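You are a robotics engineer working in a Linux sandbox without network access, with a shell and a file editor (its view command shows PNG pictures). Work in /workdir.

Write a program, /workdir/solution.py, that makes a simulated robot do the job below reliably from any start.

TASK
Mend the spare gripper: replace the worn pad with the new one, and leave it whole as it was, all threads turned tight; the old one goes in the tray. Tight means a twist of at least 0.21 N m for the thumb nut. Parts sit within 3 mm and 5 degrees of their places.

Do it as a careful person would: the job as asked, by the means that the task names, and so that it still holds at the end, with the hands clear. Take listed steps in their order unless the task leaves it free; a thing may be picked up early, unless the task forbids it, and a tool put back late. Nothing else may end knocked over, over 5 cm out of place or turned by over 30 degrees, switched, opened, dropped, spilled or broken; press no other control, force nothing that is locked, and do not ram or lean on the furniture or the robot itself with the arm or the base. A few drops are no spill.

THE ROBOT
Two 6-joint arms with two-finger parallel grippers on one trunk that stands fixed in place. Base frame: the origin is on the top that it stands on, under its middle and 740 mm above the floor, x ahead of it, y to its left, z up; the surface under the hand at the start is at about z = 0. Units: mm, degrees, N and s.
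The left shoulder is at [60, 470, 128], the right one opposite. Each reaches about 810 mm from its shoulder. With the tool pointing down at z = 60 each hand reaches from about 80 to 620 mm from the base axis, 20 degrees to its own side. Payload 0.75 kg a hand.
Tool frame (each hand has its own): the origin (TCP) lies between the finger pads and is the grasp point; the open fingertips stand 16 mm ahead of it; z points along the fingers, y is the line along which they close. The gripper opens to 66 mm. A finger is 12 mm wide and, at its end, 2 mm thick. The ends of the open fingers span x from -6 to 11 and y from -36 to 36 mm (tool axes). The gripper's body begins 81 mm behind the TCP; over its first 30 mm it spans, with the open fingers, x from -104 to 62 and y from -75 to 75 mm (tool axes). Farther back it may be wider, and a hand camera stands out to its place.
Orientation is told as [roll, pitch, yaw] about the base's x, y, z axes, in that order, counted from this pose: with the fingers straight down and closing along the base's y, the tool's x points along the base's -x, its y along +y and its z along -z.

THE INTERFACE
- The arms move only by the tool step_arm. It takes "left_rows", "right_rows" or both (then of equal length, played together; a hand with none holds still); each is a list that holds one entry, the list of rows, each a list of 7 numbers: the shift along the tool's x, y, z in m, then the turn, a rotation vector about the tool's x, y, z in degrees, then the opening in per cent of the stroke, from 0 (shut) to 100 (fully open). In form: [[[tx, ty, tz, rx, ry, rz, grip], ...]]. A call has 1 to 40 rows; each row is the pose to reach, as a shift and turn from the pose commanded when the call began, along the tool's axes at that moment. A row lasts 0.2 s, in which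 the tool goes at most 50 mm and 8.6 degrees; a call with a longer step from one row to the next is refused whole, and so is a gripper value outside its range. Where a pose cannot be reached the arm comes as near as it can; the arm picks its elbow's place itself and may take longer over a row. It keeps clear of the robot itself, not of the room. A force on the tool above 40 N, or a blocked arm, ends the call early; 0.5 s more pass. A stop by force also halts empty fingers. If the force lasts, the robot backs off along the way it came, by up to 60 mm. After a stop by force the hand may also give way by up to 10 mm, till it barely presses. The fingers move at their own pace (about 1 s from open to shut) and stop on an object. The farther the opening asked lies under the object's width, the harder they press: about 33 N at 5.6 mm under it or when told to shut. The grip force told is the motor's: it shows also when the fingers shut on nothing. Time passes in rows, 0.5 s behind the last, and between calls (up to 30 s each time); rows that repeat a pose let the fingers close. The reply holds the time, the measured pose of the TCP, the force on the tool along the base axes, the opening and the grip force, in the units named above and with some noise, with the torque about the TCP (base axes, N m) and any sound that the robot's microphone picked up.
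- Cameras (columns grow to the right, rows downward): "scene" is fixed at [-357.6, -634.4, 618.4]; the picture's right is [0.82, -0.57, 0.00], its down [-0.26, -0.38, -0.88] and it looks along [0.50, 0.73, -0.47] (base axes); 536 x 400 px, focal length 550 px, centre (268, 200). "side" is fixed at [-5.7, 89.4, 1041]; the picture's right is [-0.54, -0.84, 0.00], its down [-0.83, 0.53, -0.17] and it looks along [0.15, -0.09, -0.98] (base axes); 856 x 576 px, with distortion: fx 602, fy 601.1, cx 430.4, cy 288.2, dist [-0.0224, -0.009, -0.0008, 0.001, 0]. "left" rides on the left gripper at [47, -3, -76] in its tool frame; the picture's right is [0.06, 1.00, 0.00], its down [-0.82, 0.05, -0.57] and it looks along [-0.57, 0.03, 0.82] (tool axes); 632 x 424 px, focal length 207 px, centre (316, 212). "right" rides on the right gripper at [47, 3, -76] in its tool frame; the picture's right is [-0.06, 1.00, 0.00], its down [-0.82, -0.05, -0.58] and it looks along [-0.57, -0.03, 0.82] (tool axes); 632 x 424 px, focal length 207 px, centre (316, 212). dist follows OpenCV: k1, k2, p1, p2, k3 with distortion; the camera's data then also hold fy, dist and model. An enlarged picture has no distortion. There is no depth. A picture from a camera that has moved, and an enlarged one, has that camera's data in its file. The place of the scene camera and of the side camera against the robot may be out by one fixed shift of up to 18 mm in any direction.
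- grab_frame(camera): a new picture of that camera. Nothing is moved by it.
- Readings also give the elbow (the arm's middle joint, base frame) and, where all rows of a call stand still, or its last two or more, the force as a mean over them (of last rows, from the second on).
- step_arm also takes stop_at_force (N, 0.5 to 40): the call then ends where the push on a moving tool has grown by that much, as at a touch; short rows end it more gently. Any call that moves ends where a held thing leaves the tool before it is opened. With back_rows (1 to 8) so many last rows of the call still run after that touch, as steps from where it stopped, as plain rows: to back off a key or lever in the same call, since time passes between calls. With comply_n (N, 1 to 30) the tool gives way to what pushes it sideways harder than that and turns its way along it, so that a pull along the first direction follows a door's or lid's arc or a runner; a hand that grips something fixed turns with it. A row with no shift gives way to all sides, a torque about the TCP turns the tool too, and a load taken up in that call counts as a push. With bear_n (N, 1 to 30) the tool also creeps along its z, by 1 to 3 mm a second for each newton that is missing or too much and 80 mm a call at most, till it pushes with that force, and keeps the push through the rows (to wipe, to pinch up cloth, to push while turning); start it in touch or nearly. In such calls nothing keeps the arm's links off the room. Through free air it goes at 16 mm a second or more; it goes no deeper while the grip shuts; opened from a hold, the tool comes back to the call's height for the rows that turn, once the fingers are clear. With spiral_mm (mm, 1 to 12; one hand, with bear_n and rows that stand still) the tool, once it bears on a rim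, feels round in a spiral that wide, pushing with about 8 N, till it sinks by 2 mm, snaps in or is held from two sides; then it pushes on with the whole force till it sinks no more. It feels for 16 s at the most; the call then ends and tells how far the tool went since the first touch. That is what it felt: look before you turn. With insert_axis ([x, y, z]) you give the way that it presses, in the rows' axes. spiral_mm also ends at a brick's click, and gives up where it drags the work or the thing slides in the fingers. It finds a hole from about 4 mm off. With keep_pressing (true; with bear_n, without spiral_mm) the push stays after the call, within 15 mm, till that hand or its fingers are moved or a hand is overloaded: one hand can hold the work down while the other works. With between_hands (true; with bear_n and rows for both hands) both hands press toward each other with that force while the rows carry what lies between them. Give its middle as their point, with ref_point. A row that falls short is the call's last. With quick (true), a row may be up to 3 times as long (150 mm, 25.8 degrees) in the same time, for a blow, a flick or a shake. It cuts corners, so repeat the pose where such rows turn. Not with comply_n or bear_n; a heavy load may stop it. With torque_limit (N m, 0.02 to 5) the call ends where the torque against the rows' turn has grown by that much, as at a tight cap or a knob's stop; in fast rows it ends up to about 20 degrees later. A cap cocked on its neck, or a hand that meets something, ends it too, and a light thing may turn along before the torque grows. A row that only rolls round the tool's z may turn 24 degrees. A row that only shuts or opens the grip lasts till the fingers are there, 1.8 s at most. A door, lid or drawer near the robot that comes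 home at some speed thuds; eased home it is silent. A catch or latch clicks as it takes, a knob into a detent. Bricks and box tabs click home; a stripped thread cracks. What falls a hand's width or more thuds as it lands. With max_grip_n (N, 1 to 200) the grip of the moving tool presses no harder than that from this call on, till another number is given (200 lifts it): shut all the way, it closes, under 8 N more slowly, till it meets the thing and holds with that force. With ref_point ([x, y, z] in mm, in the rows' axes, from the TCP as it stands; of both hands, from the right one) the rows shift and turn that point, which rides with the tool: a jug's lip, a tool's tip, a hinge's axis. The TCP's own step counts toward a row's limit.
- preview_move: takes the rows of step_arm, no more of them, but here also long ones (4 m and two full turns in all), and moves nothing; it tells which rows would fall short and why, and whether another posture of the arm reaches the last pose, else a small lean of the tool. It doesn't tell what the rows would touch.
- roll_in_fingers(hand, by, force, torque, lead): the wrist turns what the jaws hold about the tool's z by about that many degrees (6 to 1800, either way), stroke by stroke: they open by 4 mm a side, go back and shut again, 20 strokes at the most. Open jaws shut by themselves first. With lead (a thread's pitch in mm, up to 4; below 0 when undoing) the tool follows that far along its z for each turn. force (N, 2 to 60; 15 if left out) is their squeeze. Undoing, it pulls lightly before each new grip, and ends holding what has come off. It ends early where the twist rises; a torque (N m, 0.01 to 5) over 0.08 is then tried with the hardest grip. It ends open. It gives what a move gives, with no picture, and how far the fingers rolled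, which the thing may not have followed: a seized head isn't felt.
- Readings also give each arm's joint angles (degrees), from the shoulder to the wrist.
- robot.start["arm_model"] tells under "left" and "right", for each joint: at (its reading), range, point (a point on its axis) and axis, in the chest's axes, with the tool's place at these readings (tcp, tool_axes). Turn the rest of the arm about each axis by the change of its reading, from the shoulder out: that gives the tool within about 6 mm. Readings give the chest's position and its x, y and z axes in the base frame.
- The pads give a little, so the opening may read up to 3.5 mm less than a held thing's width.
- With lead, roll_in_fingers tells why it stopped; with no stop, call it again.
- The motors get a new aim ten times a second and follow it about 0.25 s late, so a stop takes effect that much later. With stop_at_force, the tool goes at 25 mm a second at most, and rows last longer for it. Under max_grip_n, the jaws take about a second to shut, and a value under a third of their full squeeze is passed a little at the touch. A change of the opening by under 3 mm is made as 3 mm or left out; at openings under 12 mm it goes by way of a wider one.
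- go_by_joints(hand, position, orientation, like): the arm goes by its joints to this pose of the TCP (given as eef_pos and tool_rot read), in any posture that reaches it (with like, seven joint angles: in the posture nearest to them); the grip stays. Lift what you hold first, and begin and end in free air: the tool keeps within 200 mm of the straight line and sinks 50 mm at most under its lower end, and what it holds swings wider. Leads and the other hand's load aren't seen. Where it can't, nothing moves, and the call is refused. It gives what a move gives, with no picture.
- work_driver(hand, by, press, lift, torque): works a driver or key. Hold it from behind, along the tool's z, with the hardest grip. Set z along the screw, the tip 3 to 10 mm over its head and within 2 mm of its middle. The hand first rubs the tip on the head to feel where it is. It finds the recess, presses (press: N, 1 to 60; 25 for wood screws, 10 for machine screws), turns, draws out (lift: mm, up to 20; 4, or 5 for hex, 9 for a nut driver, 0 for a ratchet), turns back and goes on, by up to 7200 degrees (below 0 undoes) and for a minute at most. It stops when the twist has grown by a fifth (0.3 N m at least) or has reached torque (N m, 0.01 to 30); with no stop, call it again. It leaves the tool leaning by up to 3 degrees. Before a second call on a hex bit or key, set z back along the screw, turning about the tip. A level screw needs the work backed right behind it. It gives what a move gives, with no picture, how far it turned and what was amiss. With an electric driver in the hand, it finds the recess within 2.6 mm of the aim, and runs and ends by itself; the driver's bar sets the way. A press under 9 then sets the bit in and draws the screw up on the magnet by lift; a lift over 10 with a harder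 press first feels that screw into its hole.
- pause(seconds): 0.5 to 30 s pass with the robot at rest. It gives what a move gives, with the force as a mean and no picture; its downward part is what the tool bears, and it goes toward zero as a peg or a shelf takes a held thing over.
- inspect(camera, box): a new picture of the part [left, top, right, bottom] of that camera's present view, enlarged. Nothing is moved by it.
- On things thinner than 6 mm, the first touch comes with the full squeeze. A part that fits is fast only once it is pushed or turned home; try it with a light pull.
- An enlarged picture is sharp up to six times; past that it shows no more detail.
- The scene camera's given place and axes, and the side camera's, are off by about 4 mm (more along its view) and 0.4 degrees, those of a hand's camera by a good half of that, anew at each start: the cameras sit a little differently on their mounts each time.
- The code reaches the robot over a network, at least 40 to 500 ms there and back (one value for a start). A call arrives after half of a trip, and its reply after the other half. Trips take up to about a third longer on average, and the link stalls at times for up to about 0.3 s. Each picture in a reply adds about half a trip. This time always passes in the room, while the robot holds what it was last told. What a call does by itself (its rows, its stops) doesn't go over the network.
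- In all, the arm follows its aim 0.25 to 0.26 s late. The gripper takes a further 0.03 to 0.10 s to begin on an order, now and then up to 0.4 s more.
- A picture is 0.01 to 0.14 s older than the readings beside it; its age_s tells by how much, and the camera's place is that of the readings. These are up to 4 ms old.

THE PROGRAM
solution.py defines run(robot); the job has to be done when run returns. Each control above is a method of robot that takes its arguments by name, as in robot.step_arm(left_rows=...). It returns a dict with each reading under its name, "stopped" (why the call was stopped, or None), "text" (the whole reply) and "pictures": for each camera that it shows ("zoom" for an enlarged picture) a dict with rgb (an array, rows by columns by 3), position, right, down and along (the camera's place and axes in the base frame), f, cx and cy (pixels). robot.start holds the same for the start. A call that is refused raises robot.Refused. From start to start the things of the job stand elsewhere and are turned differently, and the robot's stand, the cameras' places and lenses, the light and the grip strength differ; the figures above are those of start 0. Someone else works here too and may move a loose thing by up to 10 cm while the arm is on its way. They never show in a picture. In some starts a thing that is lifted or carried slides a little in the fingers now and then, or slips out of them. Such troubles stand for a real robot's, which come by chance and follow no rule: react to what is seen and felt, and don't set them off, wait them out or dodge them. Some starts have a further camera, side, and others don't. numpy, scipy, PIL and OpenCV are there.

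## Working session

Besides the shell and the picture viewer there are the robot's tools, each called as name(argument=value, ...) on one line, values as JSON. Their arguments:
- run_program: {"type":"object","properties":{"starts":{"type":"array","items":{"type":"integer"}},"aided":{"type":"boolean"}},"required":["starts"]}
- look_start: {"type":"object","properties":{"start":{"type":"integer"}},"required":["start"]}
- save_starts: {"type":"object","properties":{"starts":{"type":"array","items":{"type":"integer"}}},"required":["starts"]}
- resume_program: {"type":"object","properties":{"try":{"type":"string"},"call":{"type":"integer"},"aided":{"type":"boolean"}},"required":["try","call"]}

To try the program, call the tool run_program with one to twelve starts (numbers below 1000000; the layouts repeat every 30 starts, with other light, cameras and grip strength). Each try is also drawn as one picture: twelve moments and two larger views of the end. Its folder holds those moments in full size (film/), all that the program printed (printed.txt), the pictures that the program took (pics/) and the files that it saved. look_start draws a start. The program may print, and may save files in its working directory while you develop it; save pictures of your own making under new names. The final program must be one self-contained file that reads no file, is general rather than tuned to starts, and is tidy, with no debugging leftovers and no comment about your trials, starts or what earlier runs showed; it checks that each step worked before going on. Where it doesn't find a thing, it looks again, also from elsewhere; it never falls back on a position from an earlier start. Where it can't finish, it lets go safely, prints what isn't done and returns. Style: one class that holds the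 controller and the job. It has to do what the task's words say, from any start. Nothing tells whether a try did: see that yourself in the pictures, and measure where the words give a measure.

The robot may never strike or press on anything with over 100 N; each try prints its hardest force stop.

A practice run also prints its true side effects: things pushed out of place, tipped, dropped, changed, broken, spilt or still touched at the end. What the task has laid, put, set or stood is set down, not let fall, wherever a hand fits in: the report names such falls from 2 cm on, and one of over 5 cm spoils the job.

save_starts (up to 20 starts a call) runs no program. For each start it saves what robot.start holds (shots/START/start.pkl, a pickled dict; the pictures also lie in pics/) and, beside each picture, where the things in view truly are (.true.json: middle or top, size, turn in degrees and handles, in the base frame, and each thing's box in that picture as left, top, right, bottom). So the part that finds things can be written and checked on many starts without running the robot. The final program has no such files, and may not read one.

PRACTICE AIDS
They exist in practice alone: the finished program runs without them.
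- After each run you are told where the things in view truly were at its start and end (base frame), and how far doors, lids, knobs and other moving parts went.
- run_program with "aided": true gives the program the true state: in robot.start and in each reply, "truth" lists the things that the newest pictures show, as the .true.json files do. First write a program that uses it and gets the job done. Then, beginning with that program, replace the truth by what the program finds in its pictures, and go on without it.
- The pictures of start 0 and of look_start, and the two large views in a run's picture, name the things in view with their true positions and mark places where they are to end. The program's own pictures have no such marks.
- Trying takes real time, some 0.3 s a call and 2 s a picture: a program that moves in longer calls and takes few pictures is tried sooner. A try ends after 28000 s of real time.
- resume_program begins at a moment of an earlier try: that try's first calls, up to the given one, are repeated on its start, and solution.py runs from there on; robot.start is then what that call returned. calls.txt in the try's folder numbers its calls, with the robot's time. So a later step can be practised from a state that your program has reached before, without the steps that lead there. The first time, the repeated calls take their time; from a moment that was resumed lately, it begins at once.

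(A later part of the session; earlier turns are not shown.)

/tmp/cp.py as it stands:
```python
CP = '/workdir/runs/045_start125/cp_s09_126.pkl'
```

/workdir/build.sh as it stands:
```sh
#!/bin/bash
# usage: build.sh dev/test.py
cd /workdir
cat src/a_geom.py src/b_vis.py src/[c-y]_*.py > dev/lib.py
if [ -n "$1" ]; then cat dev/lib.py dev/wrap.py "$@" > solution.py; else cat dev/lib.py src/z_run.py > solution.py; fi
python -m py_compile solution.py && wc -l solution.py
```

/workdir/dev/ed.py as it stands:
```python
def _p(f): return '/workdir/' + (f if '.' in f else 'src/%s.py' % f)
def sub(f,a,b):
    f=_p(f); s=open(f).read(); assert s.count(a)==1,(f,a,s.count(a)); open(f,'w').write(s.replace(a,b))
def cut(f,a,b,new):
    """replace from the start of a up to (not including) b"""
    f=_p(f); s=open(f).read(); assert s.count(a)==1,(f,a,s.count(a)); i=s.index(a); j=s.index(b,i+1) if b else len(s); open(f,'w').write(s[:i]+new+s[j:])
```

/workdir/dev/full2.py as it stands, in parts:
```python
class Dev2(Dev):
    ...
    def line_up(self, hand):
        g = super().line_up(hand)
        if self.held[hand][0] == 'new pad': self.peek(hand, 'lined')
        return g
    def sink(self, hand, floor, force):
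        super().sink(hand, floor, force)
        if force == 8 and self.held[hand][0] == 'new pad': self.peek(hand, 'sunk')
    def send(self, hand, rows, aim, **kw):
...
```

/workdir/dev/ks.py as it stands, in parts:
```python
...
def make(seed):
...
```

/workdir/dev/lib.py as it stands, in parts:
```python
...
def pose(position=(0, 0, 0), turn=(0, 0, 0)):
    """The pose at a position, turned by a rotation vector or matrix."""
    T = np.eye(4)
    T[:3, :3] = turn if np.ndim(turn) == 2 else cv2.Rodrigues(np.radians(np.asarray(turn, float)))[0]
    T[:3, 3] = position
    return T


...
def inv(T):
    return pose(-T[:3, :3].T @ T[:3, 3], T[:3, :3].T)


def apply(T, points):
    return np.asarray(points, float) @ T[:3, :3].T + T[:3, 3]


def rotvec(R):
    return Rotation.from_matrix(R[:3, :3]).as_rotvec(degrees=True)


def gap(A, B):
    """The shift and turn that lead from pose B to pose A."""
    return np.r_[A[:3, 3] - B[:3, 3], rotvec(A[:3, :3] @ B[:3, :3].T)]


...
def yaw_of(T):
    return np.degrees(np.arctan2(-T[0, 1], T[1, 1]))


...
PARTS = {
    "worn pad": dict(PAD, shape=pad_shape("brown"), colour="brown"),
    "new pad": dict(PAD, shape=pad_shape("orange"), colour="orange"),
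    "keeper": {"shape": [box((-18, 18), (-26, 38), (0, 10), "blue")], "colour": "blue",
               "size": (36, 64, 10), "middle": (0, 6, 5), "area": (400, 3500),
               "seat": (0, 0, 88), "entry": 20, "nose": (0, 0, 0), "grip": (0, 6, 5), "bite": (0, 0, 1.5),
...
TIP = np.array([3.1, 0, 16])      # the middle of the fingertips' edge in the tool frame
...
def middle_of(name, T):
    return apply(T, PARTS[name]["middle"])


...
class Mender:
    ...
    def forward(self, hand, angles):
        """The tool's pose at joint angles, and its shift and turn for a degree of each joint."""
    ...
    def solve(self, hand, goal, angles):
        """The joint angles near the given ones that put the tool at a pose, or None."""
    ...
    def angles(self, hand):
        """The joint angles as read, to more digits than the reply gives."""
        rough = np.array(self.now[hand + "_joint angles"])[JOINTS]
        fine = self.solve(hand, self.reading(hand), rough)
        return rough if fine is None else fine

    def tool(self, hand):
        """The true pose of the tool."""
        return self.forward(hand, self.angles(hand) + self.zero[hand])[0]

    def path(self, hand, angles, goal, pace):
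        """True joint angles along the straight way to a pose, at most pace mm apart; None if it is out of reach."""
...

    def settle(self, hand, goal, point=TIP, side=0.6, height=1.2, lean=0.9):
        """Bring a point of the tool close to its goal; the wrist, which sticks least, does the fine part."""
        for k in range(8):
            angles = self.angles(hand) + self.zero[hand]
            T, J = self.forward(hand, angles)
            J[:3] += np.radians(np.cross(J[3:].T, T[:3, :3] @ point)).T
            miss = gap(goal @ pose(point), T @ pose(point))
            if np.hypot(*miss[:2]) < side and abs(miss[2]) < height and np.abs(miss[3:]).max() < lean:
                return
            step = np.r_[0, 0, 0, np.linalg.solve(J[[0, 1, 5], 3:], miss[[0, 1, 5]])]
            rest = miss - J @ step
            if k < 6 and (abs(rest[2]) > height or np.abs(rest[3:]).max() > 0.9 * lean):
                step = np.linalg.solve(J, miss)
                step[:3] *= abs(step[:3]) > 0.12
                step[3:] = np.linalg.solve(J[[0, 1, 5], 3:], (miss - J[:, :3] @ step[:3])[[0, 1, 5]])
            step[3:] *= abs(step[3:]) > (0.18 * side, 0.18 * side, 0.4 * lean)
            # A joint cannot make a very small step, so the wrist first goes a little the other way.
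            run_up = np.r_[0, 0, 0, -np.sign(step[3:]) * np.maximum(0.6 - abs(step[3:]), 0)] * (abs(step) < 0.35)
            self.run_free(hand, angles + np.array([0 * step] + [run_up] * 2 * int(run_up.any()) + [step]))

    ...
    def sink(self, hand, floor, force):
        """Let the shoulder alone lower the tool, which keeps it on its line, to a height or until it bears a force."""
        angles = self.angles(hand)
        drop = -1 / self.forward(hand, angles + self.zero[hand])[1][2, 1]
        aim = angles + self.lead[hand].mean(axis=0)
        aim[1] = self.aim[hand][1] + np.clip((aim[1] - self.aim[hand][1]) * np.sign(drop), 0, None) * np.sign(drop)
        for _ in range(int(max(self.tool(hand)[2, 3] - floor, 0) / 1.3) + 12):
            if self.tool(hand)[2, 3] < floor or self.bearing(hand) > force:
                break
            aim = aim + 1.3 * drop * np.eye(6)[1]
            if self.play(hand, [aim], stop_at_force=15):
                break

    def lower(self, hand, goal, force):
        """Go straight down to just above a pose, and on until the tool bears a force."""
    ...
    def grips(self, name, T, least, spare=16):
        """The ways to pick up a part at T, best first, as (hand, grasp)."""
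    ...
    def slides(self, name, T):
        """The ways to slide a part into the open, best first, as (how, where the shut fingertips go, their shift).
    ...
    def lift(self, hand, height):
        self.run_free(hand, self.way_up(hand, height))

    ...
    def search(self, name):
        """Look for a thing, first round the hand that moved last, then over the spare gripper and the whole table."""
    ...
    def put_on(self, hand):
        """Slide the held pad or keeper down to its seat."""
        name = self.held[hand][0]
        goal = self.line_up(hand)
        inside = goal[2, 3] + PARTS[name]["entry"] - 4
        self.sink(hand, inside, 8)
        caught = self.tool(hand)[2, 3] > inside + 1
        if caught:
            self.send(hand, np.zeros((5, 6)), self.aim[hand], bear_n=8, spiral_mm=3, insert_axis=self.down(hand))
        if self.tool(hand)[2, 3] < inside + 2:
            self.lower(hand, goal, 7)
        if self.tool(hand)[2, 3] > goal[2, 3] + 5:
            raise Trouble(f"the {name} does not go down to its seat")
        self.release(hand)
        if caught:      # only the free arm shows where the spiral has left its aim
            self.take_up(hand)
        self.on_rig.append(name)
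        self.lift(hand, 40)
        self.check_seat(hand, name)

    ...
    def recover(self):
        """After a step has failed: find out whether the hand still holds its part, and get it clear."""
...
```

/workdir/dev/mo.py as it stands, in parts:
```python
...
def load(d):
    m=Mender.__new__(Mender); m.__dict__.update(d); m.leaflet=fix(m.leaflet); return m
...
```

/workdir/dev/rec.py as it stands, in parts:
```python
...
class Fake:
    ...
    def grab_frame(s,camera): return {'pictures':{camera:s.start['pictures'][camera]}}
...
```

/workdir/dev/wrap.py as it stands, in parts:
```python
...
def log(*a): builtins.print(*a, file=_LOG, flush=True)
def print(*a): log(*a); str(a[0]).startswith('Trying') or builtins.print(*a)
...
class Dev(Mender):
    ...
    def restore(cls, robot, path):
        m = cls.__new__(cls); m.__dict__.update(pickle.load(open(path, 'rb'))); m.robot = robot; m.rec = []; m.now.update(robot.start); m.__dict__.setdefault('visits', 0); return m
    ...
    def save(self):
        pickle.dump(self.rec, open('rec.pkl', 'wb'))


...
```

```bash
cd /workdir && cat > solution.py <<'E'
def run(robot):
    s = robot.start
    print({k: v for k, v in s.items() if any(x in k for x in ('eef', 'rot', 'force', 'stopped', 'opening'))})
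    for cam in ('left', 'right'):
        r = robot.grab_frame(camera=cam)
        print(cam, [(t['name'], t['centre'], t['yaw'], t['tilt']) for t in r['truth'] if 'pad' in t['name'] and 'keeper' not in t['name'] and 'centre' in t])
E
for d in 051_start242 053_start248 054_start263; do echo $d; awk '/^[0-9]/{printf "%s:%.1f%s ", $1, $2-t, substr($4,1,1); t=$2}' runs/$d/calls.txt | tr ' ' '\n' | sed -n '135,290p' | tr '\n' ' '; echo; done
```

```text
051_start242
135:1.9s 136:2.6s 137:2.0s 138:3.5s 139:0.2i 140:1.4s 141:0.1i 142:5.4s 143:0.1g 144:0.7i 145:1.3i 146:1.8s 147:1.4s 148:0.9s 149:0.8s 150:0.9s 151:0.8s 152:0.9s 153:0.8s 154:0.9s 155:0.8s 156:0.9s 157:0.8s 158:0.9s 159:2.5s 160:0.9s 161:0.8s 162:0.9s 163:0.8s 164:0.8s 165:1.1s 166:0.8s 167:0.8s 168:0.9s 169:0.8s 170:0.9s 171:0.9s 172:1.0s 173:3.3s 174:1.0s 175:0.2g 176:0.6i 177:1.2i 178:1.4s 179:1.2s 180:1.4s 181:1.5s 182:1.5s 183:1.4s 184:1.5s 185:1.4s 186:1.5s 187:0.8s 188:0.9s 189:0.8s 190:0.8s 191:0.9s 192:0.8s 193:0.9s 194:0.8s 195:0.9s 196:0.8s 197:0.9s 198:0.8s 199:0.9s 200:0.8s 201:2.7s 202:0.9s 203:0.8s 204:0.9s 205:0.8s 206:0.8s 207:0.9s 208:0.8s 209:0.9s 210:0.9s 211:0.8s 212:1.3s 213:3.1s 214:0.1g 215:0.7i 216:6.7s 217:0.2g 218:0.3i 219:1.5s 220:3.2s 221:1.8s 222:1.3s 223:3.6s 224:0.1i 225:6.4s 226:0.1g 227:0.8i 228:1.5i 229:1.4s 230:1.4s 231:1.5s 232:1.4s 233:1.5s 234:1.4s 235:1.5s 236:1.5s 237:1.4s 238:1.0s 239:0.8s 240:0.9s 241:0.8s 242:0.9s 243:0.8s 244:0.9s 245:0.9s 246:0.8s 247:0.9s 248:0.8s 249:0.9s 250:0.9s 251:1.8s 252:0.9s 253:0.8s 254:0.8s 255:0.9s 256:0.8s 257:0.9s 258:0.9s 259:0.9s 260:0.8s 261:0.9s 262:0.9s 263:0.8s 264:0.9s 265:0.8s 266:1.2s 267:3.1s 268:0.1g 269:0.9i 270:5.4s 271:0.1g 272:0.3i 273:2.5s 274:2.6s 275:2.0s 276:1.4s 277:1.1s 278:1.5s 279:1.5s 280:1.4s 281:3.3s 282:0.2i 283:3.6s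 284:1.9s 285:1.0s 286:0.2g 287:0.5i 288:1.2i 289:1.8s 290:1.4s 
053_start248
135:0.3i 136:5.9s 137:0.2g 138:0.4i 139:4.6s 140:0.2i 141:2.4s 142:1.7s 143:1.0s 144:0.9s 145:0.9s 146:1.0s 147:1.5s 148:3.6s 149:4.2s 150:0.2g 151:0.4i 152:0.6g 153:5.1s 154:4.6s 155:0.2g 156:0.5i 157:2.5s 158:1.9s 159:1.2s 160:1.1s 161:1.1s 162:2.8s 163:1.5s 164:1.6s 165:1.9s 166:3.0s 167:1.5s 168:3.3s 169:6.6s 170:2.9s 171:0.2g 172:5.2s 173:0.3g 174:0.4i 175:1.8s 176:0.3g 177:0.4i 178:6.7s 179:2.8s 180:0.2g 181:0.4i 182:23.1s 183:0.3g 184:0.6i 185:2.3s 186:1.9s 187:2.8s 188:1.5s 189:3.3s 190:0.2i 191:3.4s 192:1.4s 193:3.3s 194:6.4s 195:2.9s 196:0.2g 197:5.3s 198:0.2g 199:0.4i 200:1.8s 201:0.3g 202:0.3i 203:6.4s 204:2.8s 205:0.2g 206:0.4i 207:25.8s 208:0.2g 209:0.8i 210:2.4s 211:1.9s 212:2.8s 213:1.5s 214:3.3s 215:0.3i 216:9.4s 217:3.2s 218:0.2g 219:0.9i 220:1.9i 221:1.8s 222:1.5s 223:1.6s 224:1.5s 225:1.5s 226:1.2s 227:1.5s 228:1.5s 229:1.1s 230:0.9s 231:1.1s 232:1.0s 233:0.9s 234:0.9s 235:1.0s 236:0.9s 237:0.9s 238:1.0s 239:0.9s 240:1.0s 241:2.6s 242:1.0s 243:0.9s 244:0.9s 245:1.0s 246:0.9s 247:1.0s 248:0.9s 249:0.9s 250:0.9s 251:1.0s 252:1.1s 253:3.3s 254:1.2s 255:0.2g 256:0.8i 257:1.2i 258:1.5s 259:1.1s 260:1.6s 261:1.5s 262:1.2s 263:1.5s 264:0.9s 265:1.0s 266:1.1s 267:0.9s 268:1.0s 269:0.9s 270:0.9s 271:0.9s 272:1.0s 273:0.9s 274:1.0s 275:2.6s 276:0.9s 277:1.0s 278:0.9s 279:0.9s 280:0.9s 281:0.9s 282:1.0s 283:0.9s 284:0.9s 285:0.9s 286:1.0s 287:1.3s 288:3.2s 289:0.2g 290:0.9i 
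054_start263
135:2.8s 136:2.3s 137:1.1s 138:2.7s 139:1.1s 140:1.4s 141:3.2s 142:0.1i 143:3.1s 144:1.3s 145:5.5s 146:0.2g 147:3.9s 148:0.1g 149:0.3i 150:1.8s 151:0.1g 152:0.3i 153:6.8s 154:5.8s 155:0.2g 156:0.3i 157:15.1s 158:4.3s 159:0.1g 160:0.4i 161:2.8s 162:2.2s 163:2.1s 164:6.0s 165:0.1p 166:3.3s 167:3.5s 168:0.2g 169:4.1s 170:0.2g 171:0.2i 172:1.8s 173:0.1g 174:0.3i 175:7.0s 176:5.6s 177:0.2g 178:0.3i 179:18.1s 180:4.5s 181:0.2g 182:0.4i 183:6.8s 184:1.7s 185:1.5s 186:3.1s 187:1.5s 188:1.5s 189:0.1p 190:3.2s 191:0.3i 192:11.2s 193:7.3s 194:0.1g 195:0.3i 196:3.2s 197:1.7s 198:0.9s 199:0.9s 200:1.4s 201:0.2p 202:3.5s 203:6.8s 204:4.5s 205:4.7s 206:0.2g 207:8.6s 208:0.1g 209:0.3i 210:6.6s 211:2.7s 212:0.1g 213:0.3i 214:4.7s 215:0.2g 216:0.3i 217:12.1s 218:0.2g 219:0.4i 220:2.6s 221:1.6s 222:1.5s 223:2.7s 224:1.5s 225:1.4s 226:1.1s 227:1.5s 228:1.0s 229:1.5s 230:1.5s 231:1.5s 232:3.3s 233:0.2i 234:3.9s 235:0.1g 236:0.8i 237:1.4i 238:2.0s 239:1.4s 240:1.5s 241:1.5s 242:1.4s 243:1.6s 244:1.4s 245:1.5s 246:1.5s 247:0.9s 248:0.9s 249:0.9s 250:0.9s 251:0.8s 252:0.9s 253:0.9s 254:0.9s 255:0.9s 256:0.8s 257:0.9s 258:2.7s 259:1.1s 260:3.3s 261:1.1s 262:0.1g 263:0.8i 264:1.4i 265:2.4s 266:1.4s 267:1.5s 268:1.5s 269:0.9s 270:0.9s 271:0.8s 272:0.9s 273:1.1s 274:0.8s 275:1.0s 276:0.9s 277:0.8s 278:0.9s 279:0.9s 280:2.4s 281:0.9s 282:0.9s 283:0.8s 284:0.9s 285:0.9s 286:0.8s 287:0.9s 288:0.9s 289:1.2s 290:3.1s 
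```

resume_program(try="051_start238", call=168, aided=true)

```text
start 238: the program ran to its end; ended at 286 s after 2 calls; force stops 0; side effects: grip pad right is still touched; picture: runs/057_start238/film.png
truly, at the start (base frame, mm): finger pad middle [270.0, -26.0, 88.0], turned 90.0 degrees; pad keeper middle [270.0, 12.0, 93.0], turned 90.0 degrees; new pad middle [214.0, 157.0, 26.0], turned -88.0 degrees; pad keeper middle [270.0, -172.0, 93.0], turned -90.0 degrees; thumb nut middle [270.0, 18.0, 107.0], turned -90.0 degrees; thumb nut middle [270.0, -178.0, 107.0], turned -90.0 degrees; worn pad middle [270.0, -134.0, 88.0], turned -90.0 degrees; scrap tray top [240.0, -358.0, 4.0], turned -86.0 degrees; leaflet middle [453.0, -207.0, 133.0], turned -89.0 degrees; tray middle [240.0, -358.0, 15.0], turned -86.0 degrees
truly, at the end (base frame, mm): finger pad middle [270.0, -26.0, 88.0], turned 90.0 degrees; pad keeper middle [270.0, 12.0, 93.0], turned 90.0 degrees; new pad middle [272.0, -143.0, 114.0], turned -90.0 degrees; pad keeper middle [81.0, -284.0, 5.0], turned -178.0 degrees; thumb nut middle [270.0, 18.0, 107.0], turned -90.0 degrees; thumb nut middle [143.0, -243.0, 9.0], turned 36.0 degrees; worn pad middle [244.0, -357.0, 30.0], turned 4.0 degrees; scrap tray top [240.0, -358.0, 4.0], turned -86.0 degrees; leaflet middle [453.0, -207.0, 133.0], turned -89.0 degrees; tray middle [240.0, -358.0, 15.0], turned -86.0 degrees
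{'stopped': None, 'left_eef_pos': [278.5, -120.7, 125.5], 'left_tool_rot': [-3.1, 24.8, 84.3], 'left_wrist_force': [-0.4, 5.6, 7.4], 'left_opening': 39.0, 'left_finger_force': 33.3, 'right_eef_pos': [223.7, -339.4, 329.6], 'right_tool_rot': [-1.7, -1.9, 1.0], 'right_wrist_force': [0.1, -0.2, -0.4], 'right_opening': 66.0, 'right_finger_force': 0.1}
left [('finger pad', [270.0, -26.0, 88.0], 90.0, 0), ('new pad', [272.0, -142.0, 114.0], -90.0, 1), ('worn pad', [244.0, -357.0, 30.0], 4.0, 0)]
right [('finger pad', [270.0, -26.0, 88.0], 90.0, 0), ('new pad', [272.0, -142.0, 114.0], -90.0, 1), ('worn pad', [244.0, -357.0, 30.0], 4.0, 0)]
```

resume_program(try="051_start243", call=175, aided=true)

```text
start 243: the program ran to its end; ended at 336 s after 2 calls; force stops 0; side effects: grip pad right is still touched; picture: runs/058_start243/film.png
truly, at the start (base frame, mm): finger pad middle [270.0, 24.0, 88.0], turned 90.0 degrees; pad keeper middle [270.0, 62.0, 93.0], turned 90.0 degrees; new pad middle [176.0, 156.0, 26.0], turned 47.0 degrees; pad keeper middle [270.0, -122.0, 93.0], turned -90.0 degrees; thumb nut middle [270.0, 68.0, 107.0], turned -90.0 degrees; thumb nut middle [270.0, -128.0, 107.0], turned -90.0 degrees; worn pad middle [270.0, -84.0, 88.0], turned -90.0 degrees; scrap tray top [237.0, -306.0, 4.0], turned -81.0 degrees; leaflet middle [470.0, -114.0, 133.0], turned -93.0 degrees; tray middle [237.0, -306.0, 15.0], turned -81.0 degrees
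truly, at the end (base frame, mm): finger pad middle [270.0, 24.0, 88.0], turned 90.0 degrees; pad keeper middle [270.0, 62.0, 93.0], turned 90.0 degrees; new pad middle [273.0, -91.0, 114.0], turned -90.0 degrees; pad keeper middle [83.0, -242.0, 5.0], turned 179.0 degrees; thumb nut middle [270.0, 68.0, 107.0], turned -90.0 degrees; thumb nut middle [142.0, -201.0, 9.0], turned 29.0 degrees; worn pad middle [240.0, -303.0, 30.0], turned 8.0 degrees; scrap tray top [237.0, -306.0, 4.0], turned -81.0 degrees; leaflet middle [470.0, -114.0, 133.0], turned -93.0 degrees; tray middle [237.0, -306.0, 15.0], turned -81.0 degrees
{'stopped': None, 'left_eef_pos': [274.7, -79.5, 132.9], 'left_tool_rot': [-2.1, 13.4, 90.1], 'left_wrist_force': [-1.0, 4.8, 8.1], 'left_opening': 39.0, 'left_finger_force': 33.0, 'right_eef_pos': [221.8, -339.6, 331.3], 'right_tool_rot': [0.5, -0.7, 4.1], 'right_wrist_force': [-0.3, 0.4, 0.6], 'right_opening': 66.0, 'right_finger_force': 0.0}
left [('finger pad', [270.0, 24.0, 88.0], 90.0, 0), ('new pad', [273.0, -91.0, 114.0], -90.0, 0), ('worn pad', [240.0, -303.0, 30.0], 8.0, 0)]
right [('finger pad', [270.0, 24.0, 88.0], 90.0, 0), ('new pad', [273.0, -91.0, 114.0], -90.0, 0), ('worn pad', [240.0, -303.0, 30.0], 8.0, 0)]
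```

```bash
cd /workdir && ./build.sh >/dev/null && cat > dev/sk.py <<'E'
import sys, pickle, glob, re
sys.path.insert(0,'/workdir')
import numpy as np
from solution import *
np.set_printoptions(precision=2, suppress=True, linewidth=200)
d=sys.argv[1]; lo,hi=map(int,sys.argv[2].split('-')); hand=sys.argv[3]
rec=pickle.load(open(d+'/rec.pkl','rb'))
cps=sorted((int(re.search(r'_(\d+)\.pkl',f).group(1)),f) for f in glob.glob(d+'/cp_s*.pkl'))
f=[f for n,f in cps if n>=hi][0]
m=Mender.__new__(Mender); m.__dict__.update(pickle.load(open(f,'rb')))
g=[f for n,f in cps if n<=lo][-1]; held=pickle.load(open(g,'rb'))['held'][hand]
for k in range(lo,hi+1):
    c,a,r=rec[k-1]
    if c!='step_arm': print(k,c); continue
    m.now.update(r); T=inv(m.rig)@m.tool(hand)@held[1]
    print(k,len(a[hand+'_rows'][0]),'nose',apply(T,PARTS[held[0]]['nose'])-np.add(PARTS[held[0]]['seat'],PARTS[held[0]]['nose']),'rot',rotvec(T),'q',m.angles(hand),'F',r[hand+'_wrist_force'],[x for x in a if 'rows' not in x])
E
python dev/sk.py runs/056_start235 151-180 left; python dev/sk.py runs/056_start263 140-165 left | cut -c1-170
```

```text
151 inspect
152 5 nose [-0.09  0.11 15.12] rot [ 1.4   0.14 -0.61] q [ 66.69  40.99  47.89   6.04  78.28 -22.29] F [1.4, -1.4, -1.2] []
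153 2 nose [-0.19  0.24 17.12] rot [ 1.1   0.33 -0.46] q [ 66.58  40.65  48.19   6.32  78.11 -22.26] F [3.0, -6.4, -0.9] []
154 4 nose [ 0.21  0.37 22.03] rot [ 0.8   0.22 -0.44] q [ 66.53  40.27  48.     6.34  78.36 -22.25] F [2.6, -3.8, -0.8] []
155 4 nose [-0.28 -0.1  23.7 ] rot [ 0.6   0.21 -0.44] q [ 66.57  40.12  48.01   6.4   78.31 -22.22] F [1.2, -1.2, -1.2] []
156 2 nose [-0.96  0.47 25.37] rot [ 0.69  0.41 -0.49] q [ 66.54  40.11  47.68   6.55  78.82 -22.24] F [1.3, -0.8, -1.7] []
157 2 nose [-0.6  -0.63 30.81] rot [ 0.    0.09 -0.51] q [ 66.55  39.53  47.85   6.55  78.48 -22.29] F [2.1, -4.7, 0.0] []
158 grab_frame
159 1 nose [-1.05 -1.02 30.95] rot [-0.1   0.18 -0.44] q [ 66.57  39.5   47.91   6.66  78.38 -22.2 ] F [0.4, -1.4, 0.1] ['stop_at_force']
160 1 nose [-0.55 -1.78 31.02] rot [-0.3   0.08 -0.41] q [ 66.56  39.48  47.97   6.64  78.11 -22.21] F [1.2, -2.0, -1.1] ['stop_at_force']
161 1 nose [-0.55 -1.5  30.68] rot [-0.2   0.08 -0.41] q [ 66.57  39.52  47.95   6.6   78.2  -22.2 ] F [0.5, 0.4, -1.7] ['stop_at_force']
162 1 nose [-1.   -0.83 30.71] rot [ 0.    0.09 -0.51] q [ 66.6   39.54  47.86   6.54  78.46 -22.24] F [-1.1, 0.2, -1.1] ['stop_at_force']
163 1 nose [-0.89 -1.31 30.75] rot [-0.1   0.09 -0.51] q [ 66.6   39.56  47.83   6.58  78.37 -22.25] F [-0.4, 0.8, -0.3] ['stop_at_force']
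164 1 nose [-0.36 -2.26 30.45] rot [-0.39 -0.02 -0.38] q [ 66.59  39.46  48.14   6.58  77.83 -22.19] F [1.1, -1.5, 0.3] ['stop_at_force']
165 1 nose [-0.96 -0.54 29.18] rot [ 0.1   0.19 -0.44] q [ 66.57  39.6   48.02   6.58  78.36 -22.2 ] F [-1.2, 4.3, -1.5] ['stop_at_force']
166 1 nose [-1.15 -0.36 27.44] rot [ 0.2   0.29 -0.46] q [ 66.55  39.67  48.19   6.65  78.25 -22.26] F [-2.1, 3.8, -1.4] ['stop_at_force']
167 1 nose [-0.87 -1.04 27.67] rot [ 0.1   0.1  -0.41] q [ 66.63  39.68  48.15   6.48  78.1  -22.15] F [-0.1, 1.6, 0.0] ['stop_at_force']
168 1 nose [-0.87 -1.06 26.4 ] rot [ 0.3   0.2  -0.44] q [ 66.62  39.98  47.82   6.5   78.36 -22.16] F [-1.3, 3.8, -0.6] ['stop_at_force']
169 1 nose [-0.66 -1.73 26.57] rot [ 0.1   0.19 -0.44] q [ 66.59  39.95  47.89   6.58  78.14 -22.21] F [0.4, 0.7, 0.5] ['stop_at_force']
170 1 nose [-0.76 -1.63 26.37] rot [ 0.1   0.19 -0.44] q [ 66.6   39.9   48.     6.58  78.07 -22.21] F [-1.0, 2.4, 2.2] ['stop_at_force']
171 1 nose [-0.16 -2.61 26.4 ] rot [ 0.    0.09 -0.41] q [ 66.61  40.09  47.69   6.52  78.06 -22.18] F [-0.7, 1.2, 0.9] ['stop_at_force']
172 1 nose [-0.06 -2.9  26.44] rot [-0.1   0.09 -0.41] q [ 66.59  40.06  47.76   6.57  77.93 -22.2 ] F [0.1, 2.7, 3.1] ['stop_at_force']
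173 1 nose [-0.06 -2.9  26.44] rot [-0.1   0.09 -0.41] q [ 66.59  40.06  47.77   6.57  77.93 -22.2 ] F [-2.3, 5.1, 4.3] ['stop_at_force']
174 1 nose [-0.06 -2.9  26.44] rot [-0.1   0.09 -0.41] q [ 66.59  40.06  47.77   6.57  77.93 -22.2 ] F [-0.9, 4.2, 4.3] ['stop_at_force']
175 1 nose [-0.1  -2.94 26.33] rot [ 0.2   0.2  -0.54] q [ 66.59  40.51  46.9    6.56  78.67 -22.25] F [-1.1, 4.8, 5.4] ['stop_at_force']
176 1 nose [-0.1  -2.94 26.33] rot [ 0.2   0.2  -0.54] q [ 66.59  40.51  46.9    6.56  78.67 -22.25] F [-1.5, 4.8, 7.3] ['stop_at_force']
177 grab_frame
178 5 nose [-0.23 -0.2   0.72] rot [-1.1   0.23 -0.04] q [ 66.3   38.39  55.92   7.35  70.63 -23.09] F [-0.3, 0.8, -1.1] ['bear_n', 'spiral_mm', 'insert_axis']
179 grab_frame
180 2 nose [-0.19  0.31  0.44] rot [ 0.21  0.1  -0.19] q [ 66.55  39.56  53.54   6.57  72.94 -22.64] F [-2.3, 5.1, 0.8] ['stop_at_force']
140 2 nose [ 2.28 -0.92 26.43] rot [ 0.41 -0.5   0.26] q [ 70.57  34.48  56.04   3.62  89.57 158.46] F [1.9, -4.6, 0.3] []
141 4 nose [ 0.84 -0.09 24.82] rot [ 0.53 -0.21  0.25] q [ 70.57  34.39  56.49   3.86  89.41 158.45] F [1.5, -4.3, 0.3] []
142 4 nose [-0.99 -0.19 25.18] rot [ 0.52 -0.01  0.35] q [ 70.68  34.33  56.53   4.05  89.49 158.66] F [1.3, -3.4, -0.3] []
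143 4 nose [ 0.5   0.33 28.64] rot [-0.16 -0.16  0.2 ] q [ 70.47  33.51  57.33   4.12  88.81 158.3 ] F [1.2, -4.5, -0.4] []
144 4 nose [ 0.73 -0.91 28.59] rot [-0.57 -0.24  0.17] q [ 70.46  33.38  57.6    4.17  88.27 158.25] F [0.3, -1.8, -0.1] []
145 4 nose [ 0.5   0.33 28.54] rot [-0.16 -0.16  0.2 ] q [ 70.47  33.51  57.35   4.12  88.79 158.3 ] F [-0.8, 0.0, 0.3] []
146 4 nose [ 0.08  0.28 25.24] rot [-0.25 -0.06  0.15] q [ 70.45  33.45  58.08   4.25  88.06 158.22] F [1.5, -4.0, -0.5] []
147 4 nose [-0.09  1.35 25.29] rot [-0.06 -0.07  0.16] q [ 70.47  33.38  58.18   4.18  88.22 158.25] F [0.7, -0.5, -0.8] []
148 grab_frame
149 1 nose [ 0.32  0.66 23.82] rot [-0.16 -0.06  0.23] q [ 70.43  33.49  58.3    4.21  87.9  158.29] F [1.4, -3.3, 0.7] ['stop_at_force']
150 1 nose [ 0.3   0.69 23.25] rot [-0.26 -0.06  0.21] q [ 70.42  33.38  58.59   4.25  87.62 158.25] F [-0.4, -0.4, -2.8] ['stop_at_force']
151 1 nose [ 0.2   0.58 23.35] rot [-0.26 -0.06  0.22] q [ 70.43  33.4   58.54   4.25  87.65 158.27] F [0.3, -0.5, -1.5] ['stop_at_force']
152 1 nose [ 0.2   0.58 23.35] rot [-0.26 -0.06  0.22] q [ 70.43  33.4   58.54   4.25  87.65 158.27] F [-0.8, -0.5, -0.4] ['stop_at_force']
153 1 nose [ 0.16  0.59 23.34] rot [-0.25 -0.06  0.12] q [ 70.43  33.41  58.53   4.25  87.66 158.17] F [0.4, -2.5, -0.3] ['stop_at_force']
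154 1 nose [-0.09  0.64 22.82] rot [0.05 0.03 0.15] q [ 70.46  33.72  58.06   4.23  88.13 158.24] F [-1.0, 1.6, -0.8] ['stop_at_force']
155 1 nose [-0.31  0.35 20.92] rot [0.05 0.03 0.13] q [ 70.5   33.79  58.3    4.23  87.81 158.25] F [0.3, -1.7, 1.0] ['stop_at_force']
156 grab_frame
157 9 nose [0.13 0.46 2.75] rot [ 0.36 -0.07 -0.37] q [ 70.52  34.4   60.7    4.04  85.07 157.78] F [0.9, -0.9, 0.0] ['stop_at_force']
158 1 nose [0.12 0.46 2.55] rot [ 0.36 -0.07 -0.37] q [ 70.52  34.41  60.74   4.04  85.04 157.78] F [-0.1, -1.1, -0.4] ['stop_at_force']
159 1 nose [0.22 0.26 2.44] rot [ 0.36 -0.07 -0.37] q [ 70.52  34.46  60.66   4.04  85.06 157.78] F [0.0, -0.9, 0.2] ['stop_at_force']
160 1 nose [0.24 0.46 0.55] rot [ 0.36 -0.07 -0.3 ] q [ 70.51  34.46  61.04   4.04  84.68 157.85] F [0.5, -1.3, 0.6] ['stop_at_force']
161 1 nose [0.26 0.62 0.19] rot [ 0.56 -0.08 -0.28] q [ 70.54  34.62  60.81   3.97  84.93 157.9 ] F [-0.7, 1.0, -1.5] ['stop_at_force']
162 1 nose [0.18 0.54 0.16] rot [ 0.56  0.02 -0.28] q [ 70.51  34.68  60.71   4.06  85.01 157.86] F [-1.2, 2.7, 1.4] ['stop_at_force']
163 1 nose [0.19 0.62 0.13] rot [ 0.66  0.01 -0.27] q [ 70.52  34.75  60.58   4.02  85.16 157.89] F [-2.0, 3.0, 3.1] ['stop_at_force']
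164 1 nose [0.28 0.5  0.16] rot [ 0.65 -0.09 -0.27] q [ 70.56  34.75  60.59   3.93  85.12 157.94] F [-1.6, 2.2, 4.0] ['stop_at_force']
165 1 nose [0.23 0.43 0.19] rot [ 0.56 -0.08 -0.38] q [ 70.55  34.67  60.72   3.97  84.98 157.81] F [-0.5, 0.2, 5.4] ['stop_at_force']
```

```bash
cd /workdir/dev && PYTHONPATH=. python - <<'E'
from ed import *
sub('c_arm','''    def settle(self, hand, goal, point=TIP, side=0.6, height=1.2, lean=0.9):
        """Bring a point of the tool close to its goal; the wrist, which sticks least, does the fine part."""
        for k in range(8):
            angles = self.angles(hand) + self.zero[hand]
            T, J = self.forward(hand, angles)
            J[:3] += np.radians(np.cross(J[3:].T, T[:3, :3] @ point)).T
            miss = gap(goal @ pose(point), T @ pose(point))
            if np.hypot(*miss[:2]) < side and abs(miss[2]) < height and np.abs(miss[3:]).max() < lean:
                return
            step = np.r_[0, 0, 0, np.linalg.solve(J[[0, 1, 5], 3:], miss[[0, 1, 5]])]
            rest = miss - J @ step
''','''    def off_goal(self, hand, goal, point):
        """A tool point's way to its goal, its motion per degree of each joint, and the wrist's step that lines it up."""
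        T, J = self.forward(hand, self.angles(hand) + self.zero[hand])
        J[:3] += np.radians(np.cross(J[3:].T, T[:3, :3] @ point)).T
        miss = gap(goal @ pose(point), T @ pose(point))
        return miss, J, np.r_[0, 0, 0, np.linalg.solve(J[[0, 1, 5], 3:], miss[[0, 1, 5]])]

    def settle(self, hand, goal, point=TIP, side=0.6, height=1.2, lean=0.9):
        """Bring a point of the tool close to its goal; the wrist, which sticks least, does the fine part."""
        for k in range(8):
            angles, (miss, J, step) = self.angles(hand) + self.zero[hand], self.off_goal(hand, goal, point)
            if np.hypot(*miss[:2]) < side and abs(miss[2]) < height and np.abs(miss[3:]).max() < lean:
                return
            rest = miss - J @ step
''')
sub('c_arm','''    def sink(self, hand, floor, force):
        """Let the shoulder alone lower the tool, which keeps it on its line, to a height or until it bears a force."""
''','''    def sink(self, hand, floor, force, goal=None, point=TIP):
        """Let the shoulder alone lower the tool, which keeps it on its line, to a height or until it bears a force.

        If a goal is given, the wrist steers a point of the tool so that it stays straight above that.
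        """
''')
sub('c_arm','''            aim = aim + 1.3 * drop * np.eye(6)[1]
            if self.play''','''            aim = aim + 1.3 * drop * np.eye(6)[1]
            if goal is not None:
                miss, _, step = self.off_goal(hand, goal, point)
                aim += 0.6 * step * (np.hypot(*miss[:2]) > 0.6)
            if self.play''')
sub('f_job','''        self.sink(hand, inside, 8)
''','''        self.sink(hand, inside, 8, goal, apply(self.held[hand][1], PARTS[name]["nose"]))
''')
sub('dev/wrap.py','''    def sink(self, hand, floor, force):
        n = self.ncall; T = self.tool(hand); super().sink(hand, floor, force)''','''    def sink(self, hand, floor, force, *a):
        n = self.ncall; T = self.tool(hand); super().sink(hand, floor, force, *a)''')
sub('dev/full2.py','''    def sink(self, hand, floor, force):
        super().sink(hand, floor, force)''','''    def sink(self, hand, floor, force, *a):
        super().sink(hand, floor, force, *a)''')
E
cd .. ; for s in 235 238 243 242 248; do grep -B1 "^STEP.*held {'[a-z]*': 'new pad'}" runs/056_start$s/log.txt | head -1; done
cat > dev/t_ins.py <<'E'
MAXCALLS = 3000
def run(robot):
    m = Dev.restore(robot, CP); m.ncall = 0; m.tries = 0
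    (hand, (name, _)), = m.held.items(); res = {0: [], 1: []}
    try:
        for k in range(N):
            try:
                steer = k % 2
                goal = m.line_up(hand); nose = apply(m.held[hand][1], PARTS[name]['nose'])
                inside = goal[2, 3] + PARTS[name]['entry'] - 4; m0 = m.off_goal(hand, goal, nose)[0]; n = m.ncall
                m.sink(hand, inside, 8, *([goal, nose] if steer else []))
                m1 = m.off_goal(hand, goal, nose)[0]; ok = m.tool(hand)[2, 3] <= inside + 1
                log('INS', steer, ok, 'before', -m0[:3], 'after', -m1[:3], 'calls', n, m.ncall, 'F', m.now[hand + '_wrist_force']); res[steer].append(int(ok))
                m.lift(hand, 45)
            except Trouble as e:
                log('TROUBLE', e)
                if hand not in m.held: break
                m.recover()
    finally: m.save(); builtins.print(res)
E
echo "CP='$(ls /workdir/runs/056_start238/cp_s*.pkl | head -0)'" >/dev/null; ls runs/056_start238/cp*
```

```text
=== checkpoint s09 147 t 272.2 real 405
=== checkpoint s09 144 t 257.9 real 387
=== checkpoint s09 148 t 290.0 real 434
=== checkpoint s09 148 t 263.1 real 394
=== checkpoint s10 157 t 352.3 real 520
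runs/056_start238/cp_s01_0.pkl
runs/056_start238/cp_s02_19.pkl
runs/056_start238/cp_s03_74.pkl
runs/056_start238/cp_s04_84.pkl
runs/056_start238/cp_s05_94.pkl
runs/056_start238/cp_s06_104.pkl
runs/056_start238/cp_s07_115.pkl
runs/056_start238/cp_s08_132.pkl
runs/056_start238/cp_s09_144.pkl
runs/056_start238/cp_s10_196.pkl
runs/056_start238/cp_s11_209.pkl
runs/056_start238/cp_s12_242.pkl
runs/056_start238/cp_s13_255.pkl
runs/056_start238/cp_s14_258.pkl
runs/056_start238/cp_s15_268.pkl
runs/056_start238/cp_s16_292.pkl
runs/056_start238/cp_s17_341.pkl
runs/056_start238/cp_t12_253.pkl
```

```bash
cd /workdir && echo "CP='/workdir/runs/056_start238/cp_s09_144.pkl'; N=20" > /tmp/cp.py && ./build.sh dev/t_ins.py /tmp/cp.py
```

```text
2026 solution.py
```

resume_program(try="056_start238", call=144)

```text
start 238: the program ran to its end; ended at 851 s after 555 calls; force stops 0; side effects: grip pad right is still touched; picture: runs/059_start238/film.png
truly, at the start (base frame, mm): finger pad middle [270.0, -26.0, 88.0], turned 90.0 degrees; pad keeper middle [270.0, 12.0, 93.0], turned 90.0 degrees; new pad middle [214.0, 157.0, 26.0], turned -88.0 degrees; pad keeper middle [270.0, -172.0, 93.0], turned -90.0 degrees; thumb nut middle [270.0, 18.0, 107.0], turned -90.0 degrees; thumb nut middle [270.0, -178.0, 107.0], turned -90.0 degrees; worn pad middle [270.0, -134.0, 88.0], turned -90.0 degrees; scrap tray top [240.0, -358.0, 4.0], turned -86.0 degrees; leaflet middle [453.0, -207.0, 133.0], turned -89.0 degrees; tray middle [240.0, -358.0, 15.0], turned -86.0 degrees
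truly, at the end (base frame, mm): finger pad middle [270.0, -26.0, 88.0], turned 90.0 degrees; pad keeper middle [270.0, 12.0, 93.0], turned 90.0 degrees; new pad middle [270.0, -135.0, 154.0], turned -90.0 degrees; pad keeper middle [81.0, -284.0, 5.0], turned -179.0 degrees; thumb nut middle [270.0, 18.0, 107.0], turned -90.0 degrees; thumb nut middle [143.0, -241.0, 9.0], turned 33.0 degrees; worn pad middle [244.0, -355.0, 30.0], turned 4.0 degrees; scrap tray top [240.0, -358.0, 4.0], turned -86.0 degrees; leaflet middle [453.0, -207.0, 133.0], turned -89.0 degrees; tray middle [240.0, -358.0, 15.0], turned -86.0 degrees
{0: [0, 1, 0, 1, 1, 1, 1, 1, 1, 1], 1: [1, 1, 1, 1, 1, 1, 1, 1, 1, 1]}
```

```bash
cd /workdir && d=$(ls -d runs/*_start238 | tail -1); grep -E "INS|TROUBLE" $d/log.txt | cut -c1-170
```

```text
INS 0 False before [-0.2  -0.22 29.84] after [ 0.61 -1.79 26.41] calls 12 29 F [-1.0, 4.7, 8.1]
INS 1 True before [-0.91  0.75 33.99] after [-0.22 -0.12 21.39] calls 44 61 F [-0.8, 1.3, 0.1]
INS 0 True before [-0.04  0.26 29.69] after [ 0.17 -1.01 21.09] calls 70 85 F [-0.5, 1.3, -0.8]
INS 1 True before [-0.66  1.29 31.5 ] after [ 0.04 -0.13 18.15] calls 100 118 F [-1.4, 2.7, -0.1]
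INS 0 False before [ 0.73 -0.2  31.71] after [ 2.72 -3.05 26.77] calls 133 152 F [0.8, -0.1, 6.5]
INS 1 True before [-1.44  0.41 29.6 ] after [-0.22 -0.37 18.9 ] calls 167 182 F [-1.0, 1.0, -1.2]
INS 0 True before [ 0.14  0.82 30.92] after [ 0.17  0.07 21.41] calls 197 209 F [-1.5, 3.4, -0.3]
INS 1 True before [-0.21 -0.08 29.28] after [ 0.15 -0.15 19.28] calls 221 236 F [-0.9, 3.5, 0.1]
INS 0 True before [ 0.29  0.09 31.22] after [-0.06 -0.21 18.57] calls 243 260 F [-1.6, 1.7, -0.5]
INS 1 True before [ 1.1  -1.03 31.7 ] after [-0.23 -0.16 21.58] calls 275 288 F [0.0, 1.1, -0.2]
INS 0 True before [-0.2   0.81 32.38] after [-0.37 -0.06 19.69] calls 303 320 F [-1.0, 0.2, -0.3]
INS 1 True before [-0.21  1.18 30.03] after [ 0.04 -0.17 20.43] calls 335 348 F [-2.3, 3.3, -0.7]
INS 0 True before [-0.31 -0.25 28.79] after [ 0.31 -0.29 20.25] calls 357 370 F [-0.8, 3.3, -0.9]
INS 1 True before [-0.05  0.1  29.13] after [-0.1  -0.23 20.38] calls 381 394 F [-1.7, 2.7, -0.6]
INS 0 True before [-0.68 -0.17 30.74] after [-0.01 -0.34 19.24] calls 409 423 F [-1.2, 1.5, -0.1]
INS 1 True before [-0.22 -0.26 29.46] after [ 0.43  0.09 21.43] calls 435 449 F [-1.9, 2.3, 0.6]
INS 0 True before [ 0.17 -0.16 30.45] after [ 0.22 -0.65 20.57] calls 460 473 F [-1.4, 3.5, -1.5]
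INS 1 True before [-0.19  0.15 31.79] after [-0.02 -0.53 20.61] calls 488 504 F [-2.4, 2.1, 0.2]
INS 0 True before [ 0.31  0.17 28.52] after [ 0.4  -0.25 21.76] calls 514 526 F [-0.5, 1.5, 0.1]
INS 1 True before [-0.22 -0.34 29.59] after [ 0.24 -0.29 21.06] calls 539 553 F [-0.4, 2.1, -1.3]
```

```bash
cd /workdir && ./build.sh && grep -v '^OK' /tmp/ks_b.txt | cut -c1-300; wc -l /tmp/ks_b.txt; pgrep -f ks.py
```

```text
1869 solution.py
BAD  437 keeper at [352. -33.   0.] rest (0, 0, 0) rig [274. -28.] 47s | push keeper; FAIL the keeper lies where neither hand can take it; 7x the keeper lies where neither hand can take it.
TRO  456 new pad at [151. 255.   0.] rest (0, 90, 0) rig [170. -75.] 23s | grip new pad left tilt 45; set new pad [80. 80. 25.]; grip new pad right tilt 0; 1x the left hand has no clear way to [84. 84. 96.].
TRO  498 new pad at [422.  71.   0.] rest (90, 0, 0) rig [318. -24.] 22s | grip new pad left tilt 0; set new pad [ 120. -160.   19.]; grip new pad right tilt 20; set new pad [ 120. -160.   27.]; grip new pad right tilt 30; set new pad [ 100. -160.   16.]; grip new pad right tilt 45; 1x the left hand
BAD  789 keeper at [344. -88.   0.] rest (0, 0, 0) rig [ 274. -131.] 21s | FAIL the keeper lies where neither hand can take it; 7x the keeper lies where neither hand can take it.
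488 /tmp/ks_b.txt
17979
17983
```

```bash
cd /workdir && pkill -f ks.py; cp solution.py /tmp/sol5.py; SOL=/tmp/sol5.py timeout 200 python dev/ks.py 90,149,314,456,498,104,246 | cut -c1-300; SOL=/tmp/sol5.py timeout 360 python dev/ks.py 1000-1170 > /tmp/ks_c.txt;  grep -v '^OK' /tmp/ks_c.txt | cut -c1-300; wc -l /tmp/ks_c.txt
```

```text
TRO  90 keeper at [ 65. -69.   0.] rest (0, 0, 0) rig [221. -27.] 19s | grip keeper right tilt 15; 1x the left hand has no clear way to [ 97. -80.  59.].
OK   314 new pad at [353. 331.   0.] rest (0, -90, 0) rig [219. -30.] 18s | push new pad; grip new pad left tilt 30; set new pad [100.  80.  28.]; grip new pad left tilt 0
TRO  149 new pad at [158.   6.   0.] rest (180, 0, 0) rig [277. -26.] 41s | grip new pad left tilt 15; set new pad [140.   0.  27.]; grip new pad right tilt 30; set new pad [  80. -200.   16.]; grip new pad right tilt 30; set new pad [ 100. -200.   26.]; grip new pad right tilt 0; 1x the left hand h
OK   456 new pad at [151. 255.   0.] rest (0, 90, 0) rig [170. -75.] 22s | grip new pad left tilt 45; set new pad [80. 80. 25.]; grip new pad left tilt 0
TRO  498 new pad at [422.  71.   0.] rest (90, 0, 0) rig [318. -24.] 33s | grip new pad left tilt 0; set new pad [ 120. -160.   19.]; grip new pad right tilt 20; set new pad [ 120. -160.   27.]; grip new pad right tilt 30; set new pad [ 100. -160.   16.]; grip new pad right tilt 45; 1x the left hand
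BAD  246 keeper at [ 58. -61.   0.] rest (0, 0, 0) rig [170. -75.] 33s | FAIL the keeper lies where neither hand can take it; 7x the keeper lies where neither hand can take it.
BAD  104 keeper at [ 90. -69.   0.] rest (0, 0, 0) rig [219. -30.] 48s | push keeper; push keeper; FAIL the keeper lies where neither hand can take it; 7x the keeper lies where neither hand can take it.
TOTAL 7 bad 2 troubled 5
TRO  1040 new pad at [167. -62.   0.] rest (-90, 0, 0) rig [268. -30.] 19s | grip new pad right tilt 30; set new pad [ 200. -180.   26.]; grip new pad right tilt 0; 1x the right hand has no clear way to [155. -12.  54.].
TOTAL 170 bad 0 troubled 1
171 /tmp/ks_c.txt
```

```bash
cd /workdir && cat > dev/ks1.py <<'E'
import sys; sys.path.insert(0,'/workdir/dev')
from ks import *
seed=int(sys.argv[1]); m=make(seed); name=m.name
def show(T): return f'{middle_of(name,T)} yaw {yaw_of(T):.0f}'
nm=m.next_move
def next_move(n):
    T=m.loose[n]; print('at',show(T),'grips',[len(m.grips(n,T,l,s)) for l,s in ((4,16),(1.5,8),(-3,8))],'slides',len(m.slides(n,T)),'vain',len(m.vain))
    r=nm(n); print('  ->',r[0],r[1],'tool',(T@r[2])[:3,3],(T@r[2])[:3,2]*100,None if r[3] is None else show(r[3])); return r
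m.next_move=next_move
try:
    for k in range(8):
        try: m.step()
        except Trouble as e: print('TROUBLE',e); m.recover()
        if name in m.on_rig: break
finally: print(m.log)
E
python dev/ks1.py 104; python dev/ks1.py 246 | head -4
```

```text
at [ 90. -69.   5.] yaw -63 grips [0, 0, 2] slides 56 vain 0
  -> push right tool [  70. -109.   20.] [   0.   -0. -100.] [112. -31.   5.] yaw -63
at [112. -31.   5.] yaw -63 grips [0, 0, 4] slides 42 vain 1
  -> push right tool [115. -72.  20.] [   0.   -0. -100.] [112.  13.   5.] yaw -63
at [112.  13.   5.] yaw -63 grips [0, 0, 0] slides 38 vain 2
TROUBLE the keeper lies where neither hand can take it
at [112.  13.   5.] yaw -63 grips [0, 0, 0] slides 38 vain 0
TROUBLE the keeper lies where neither hand can take it
['push keeper', 'push keeper']
at [ 58. -61.   5.] yaw -83 grips [0, 0, 0] slides 28 vain 0
TROUBLE the keeper lies where neither hand can take it
at [ 58. -61.   5.] yaw -83 grips [0, 0, 0] slides 28 vain 0
TROUBLE the keeper lies where neither hand can take it
```

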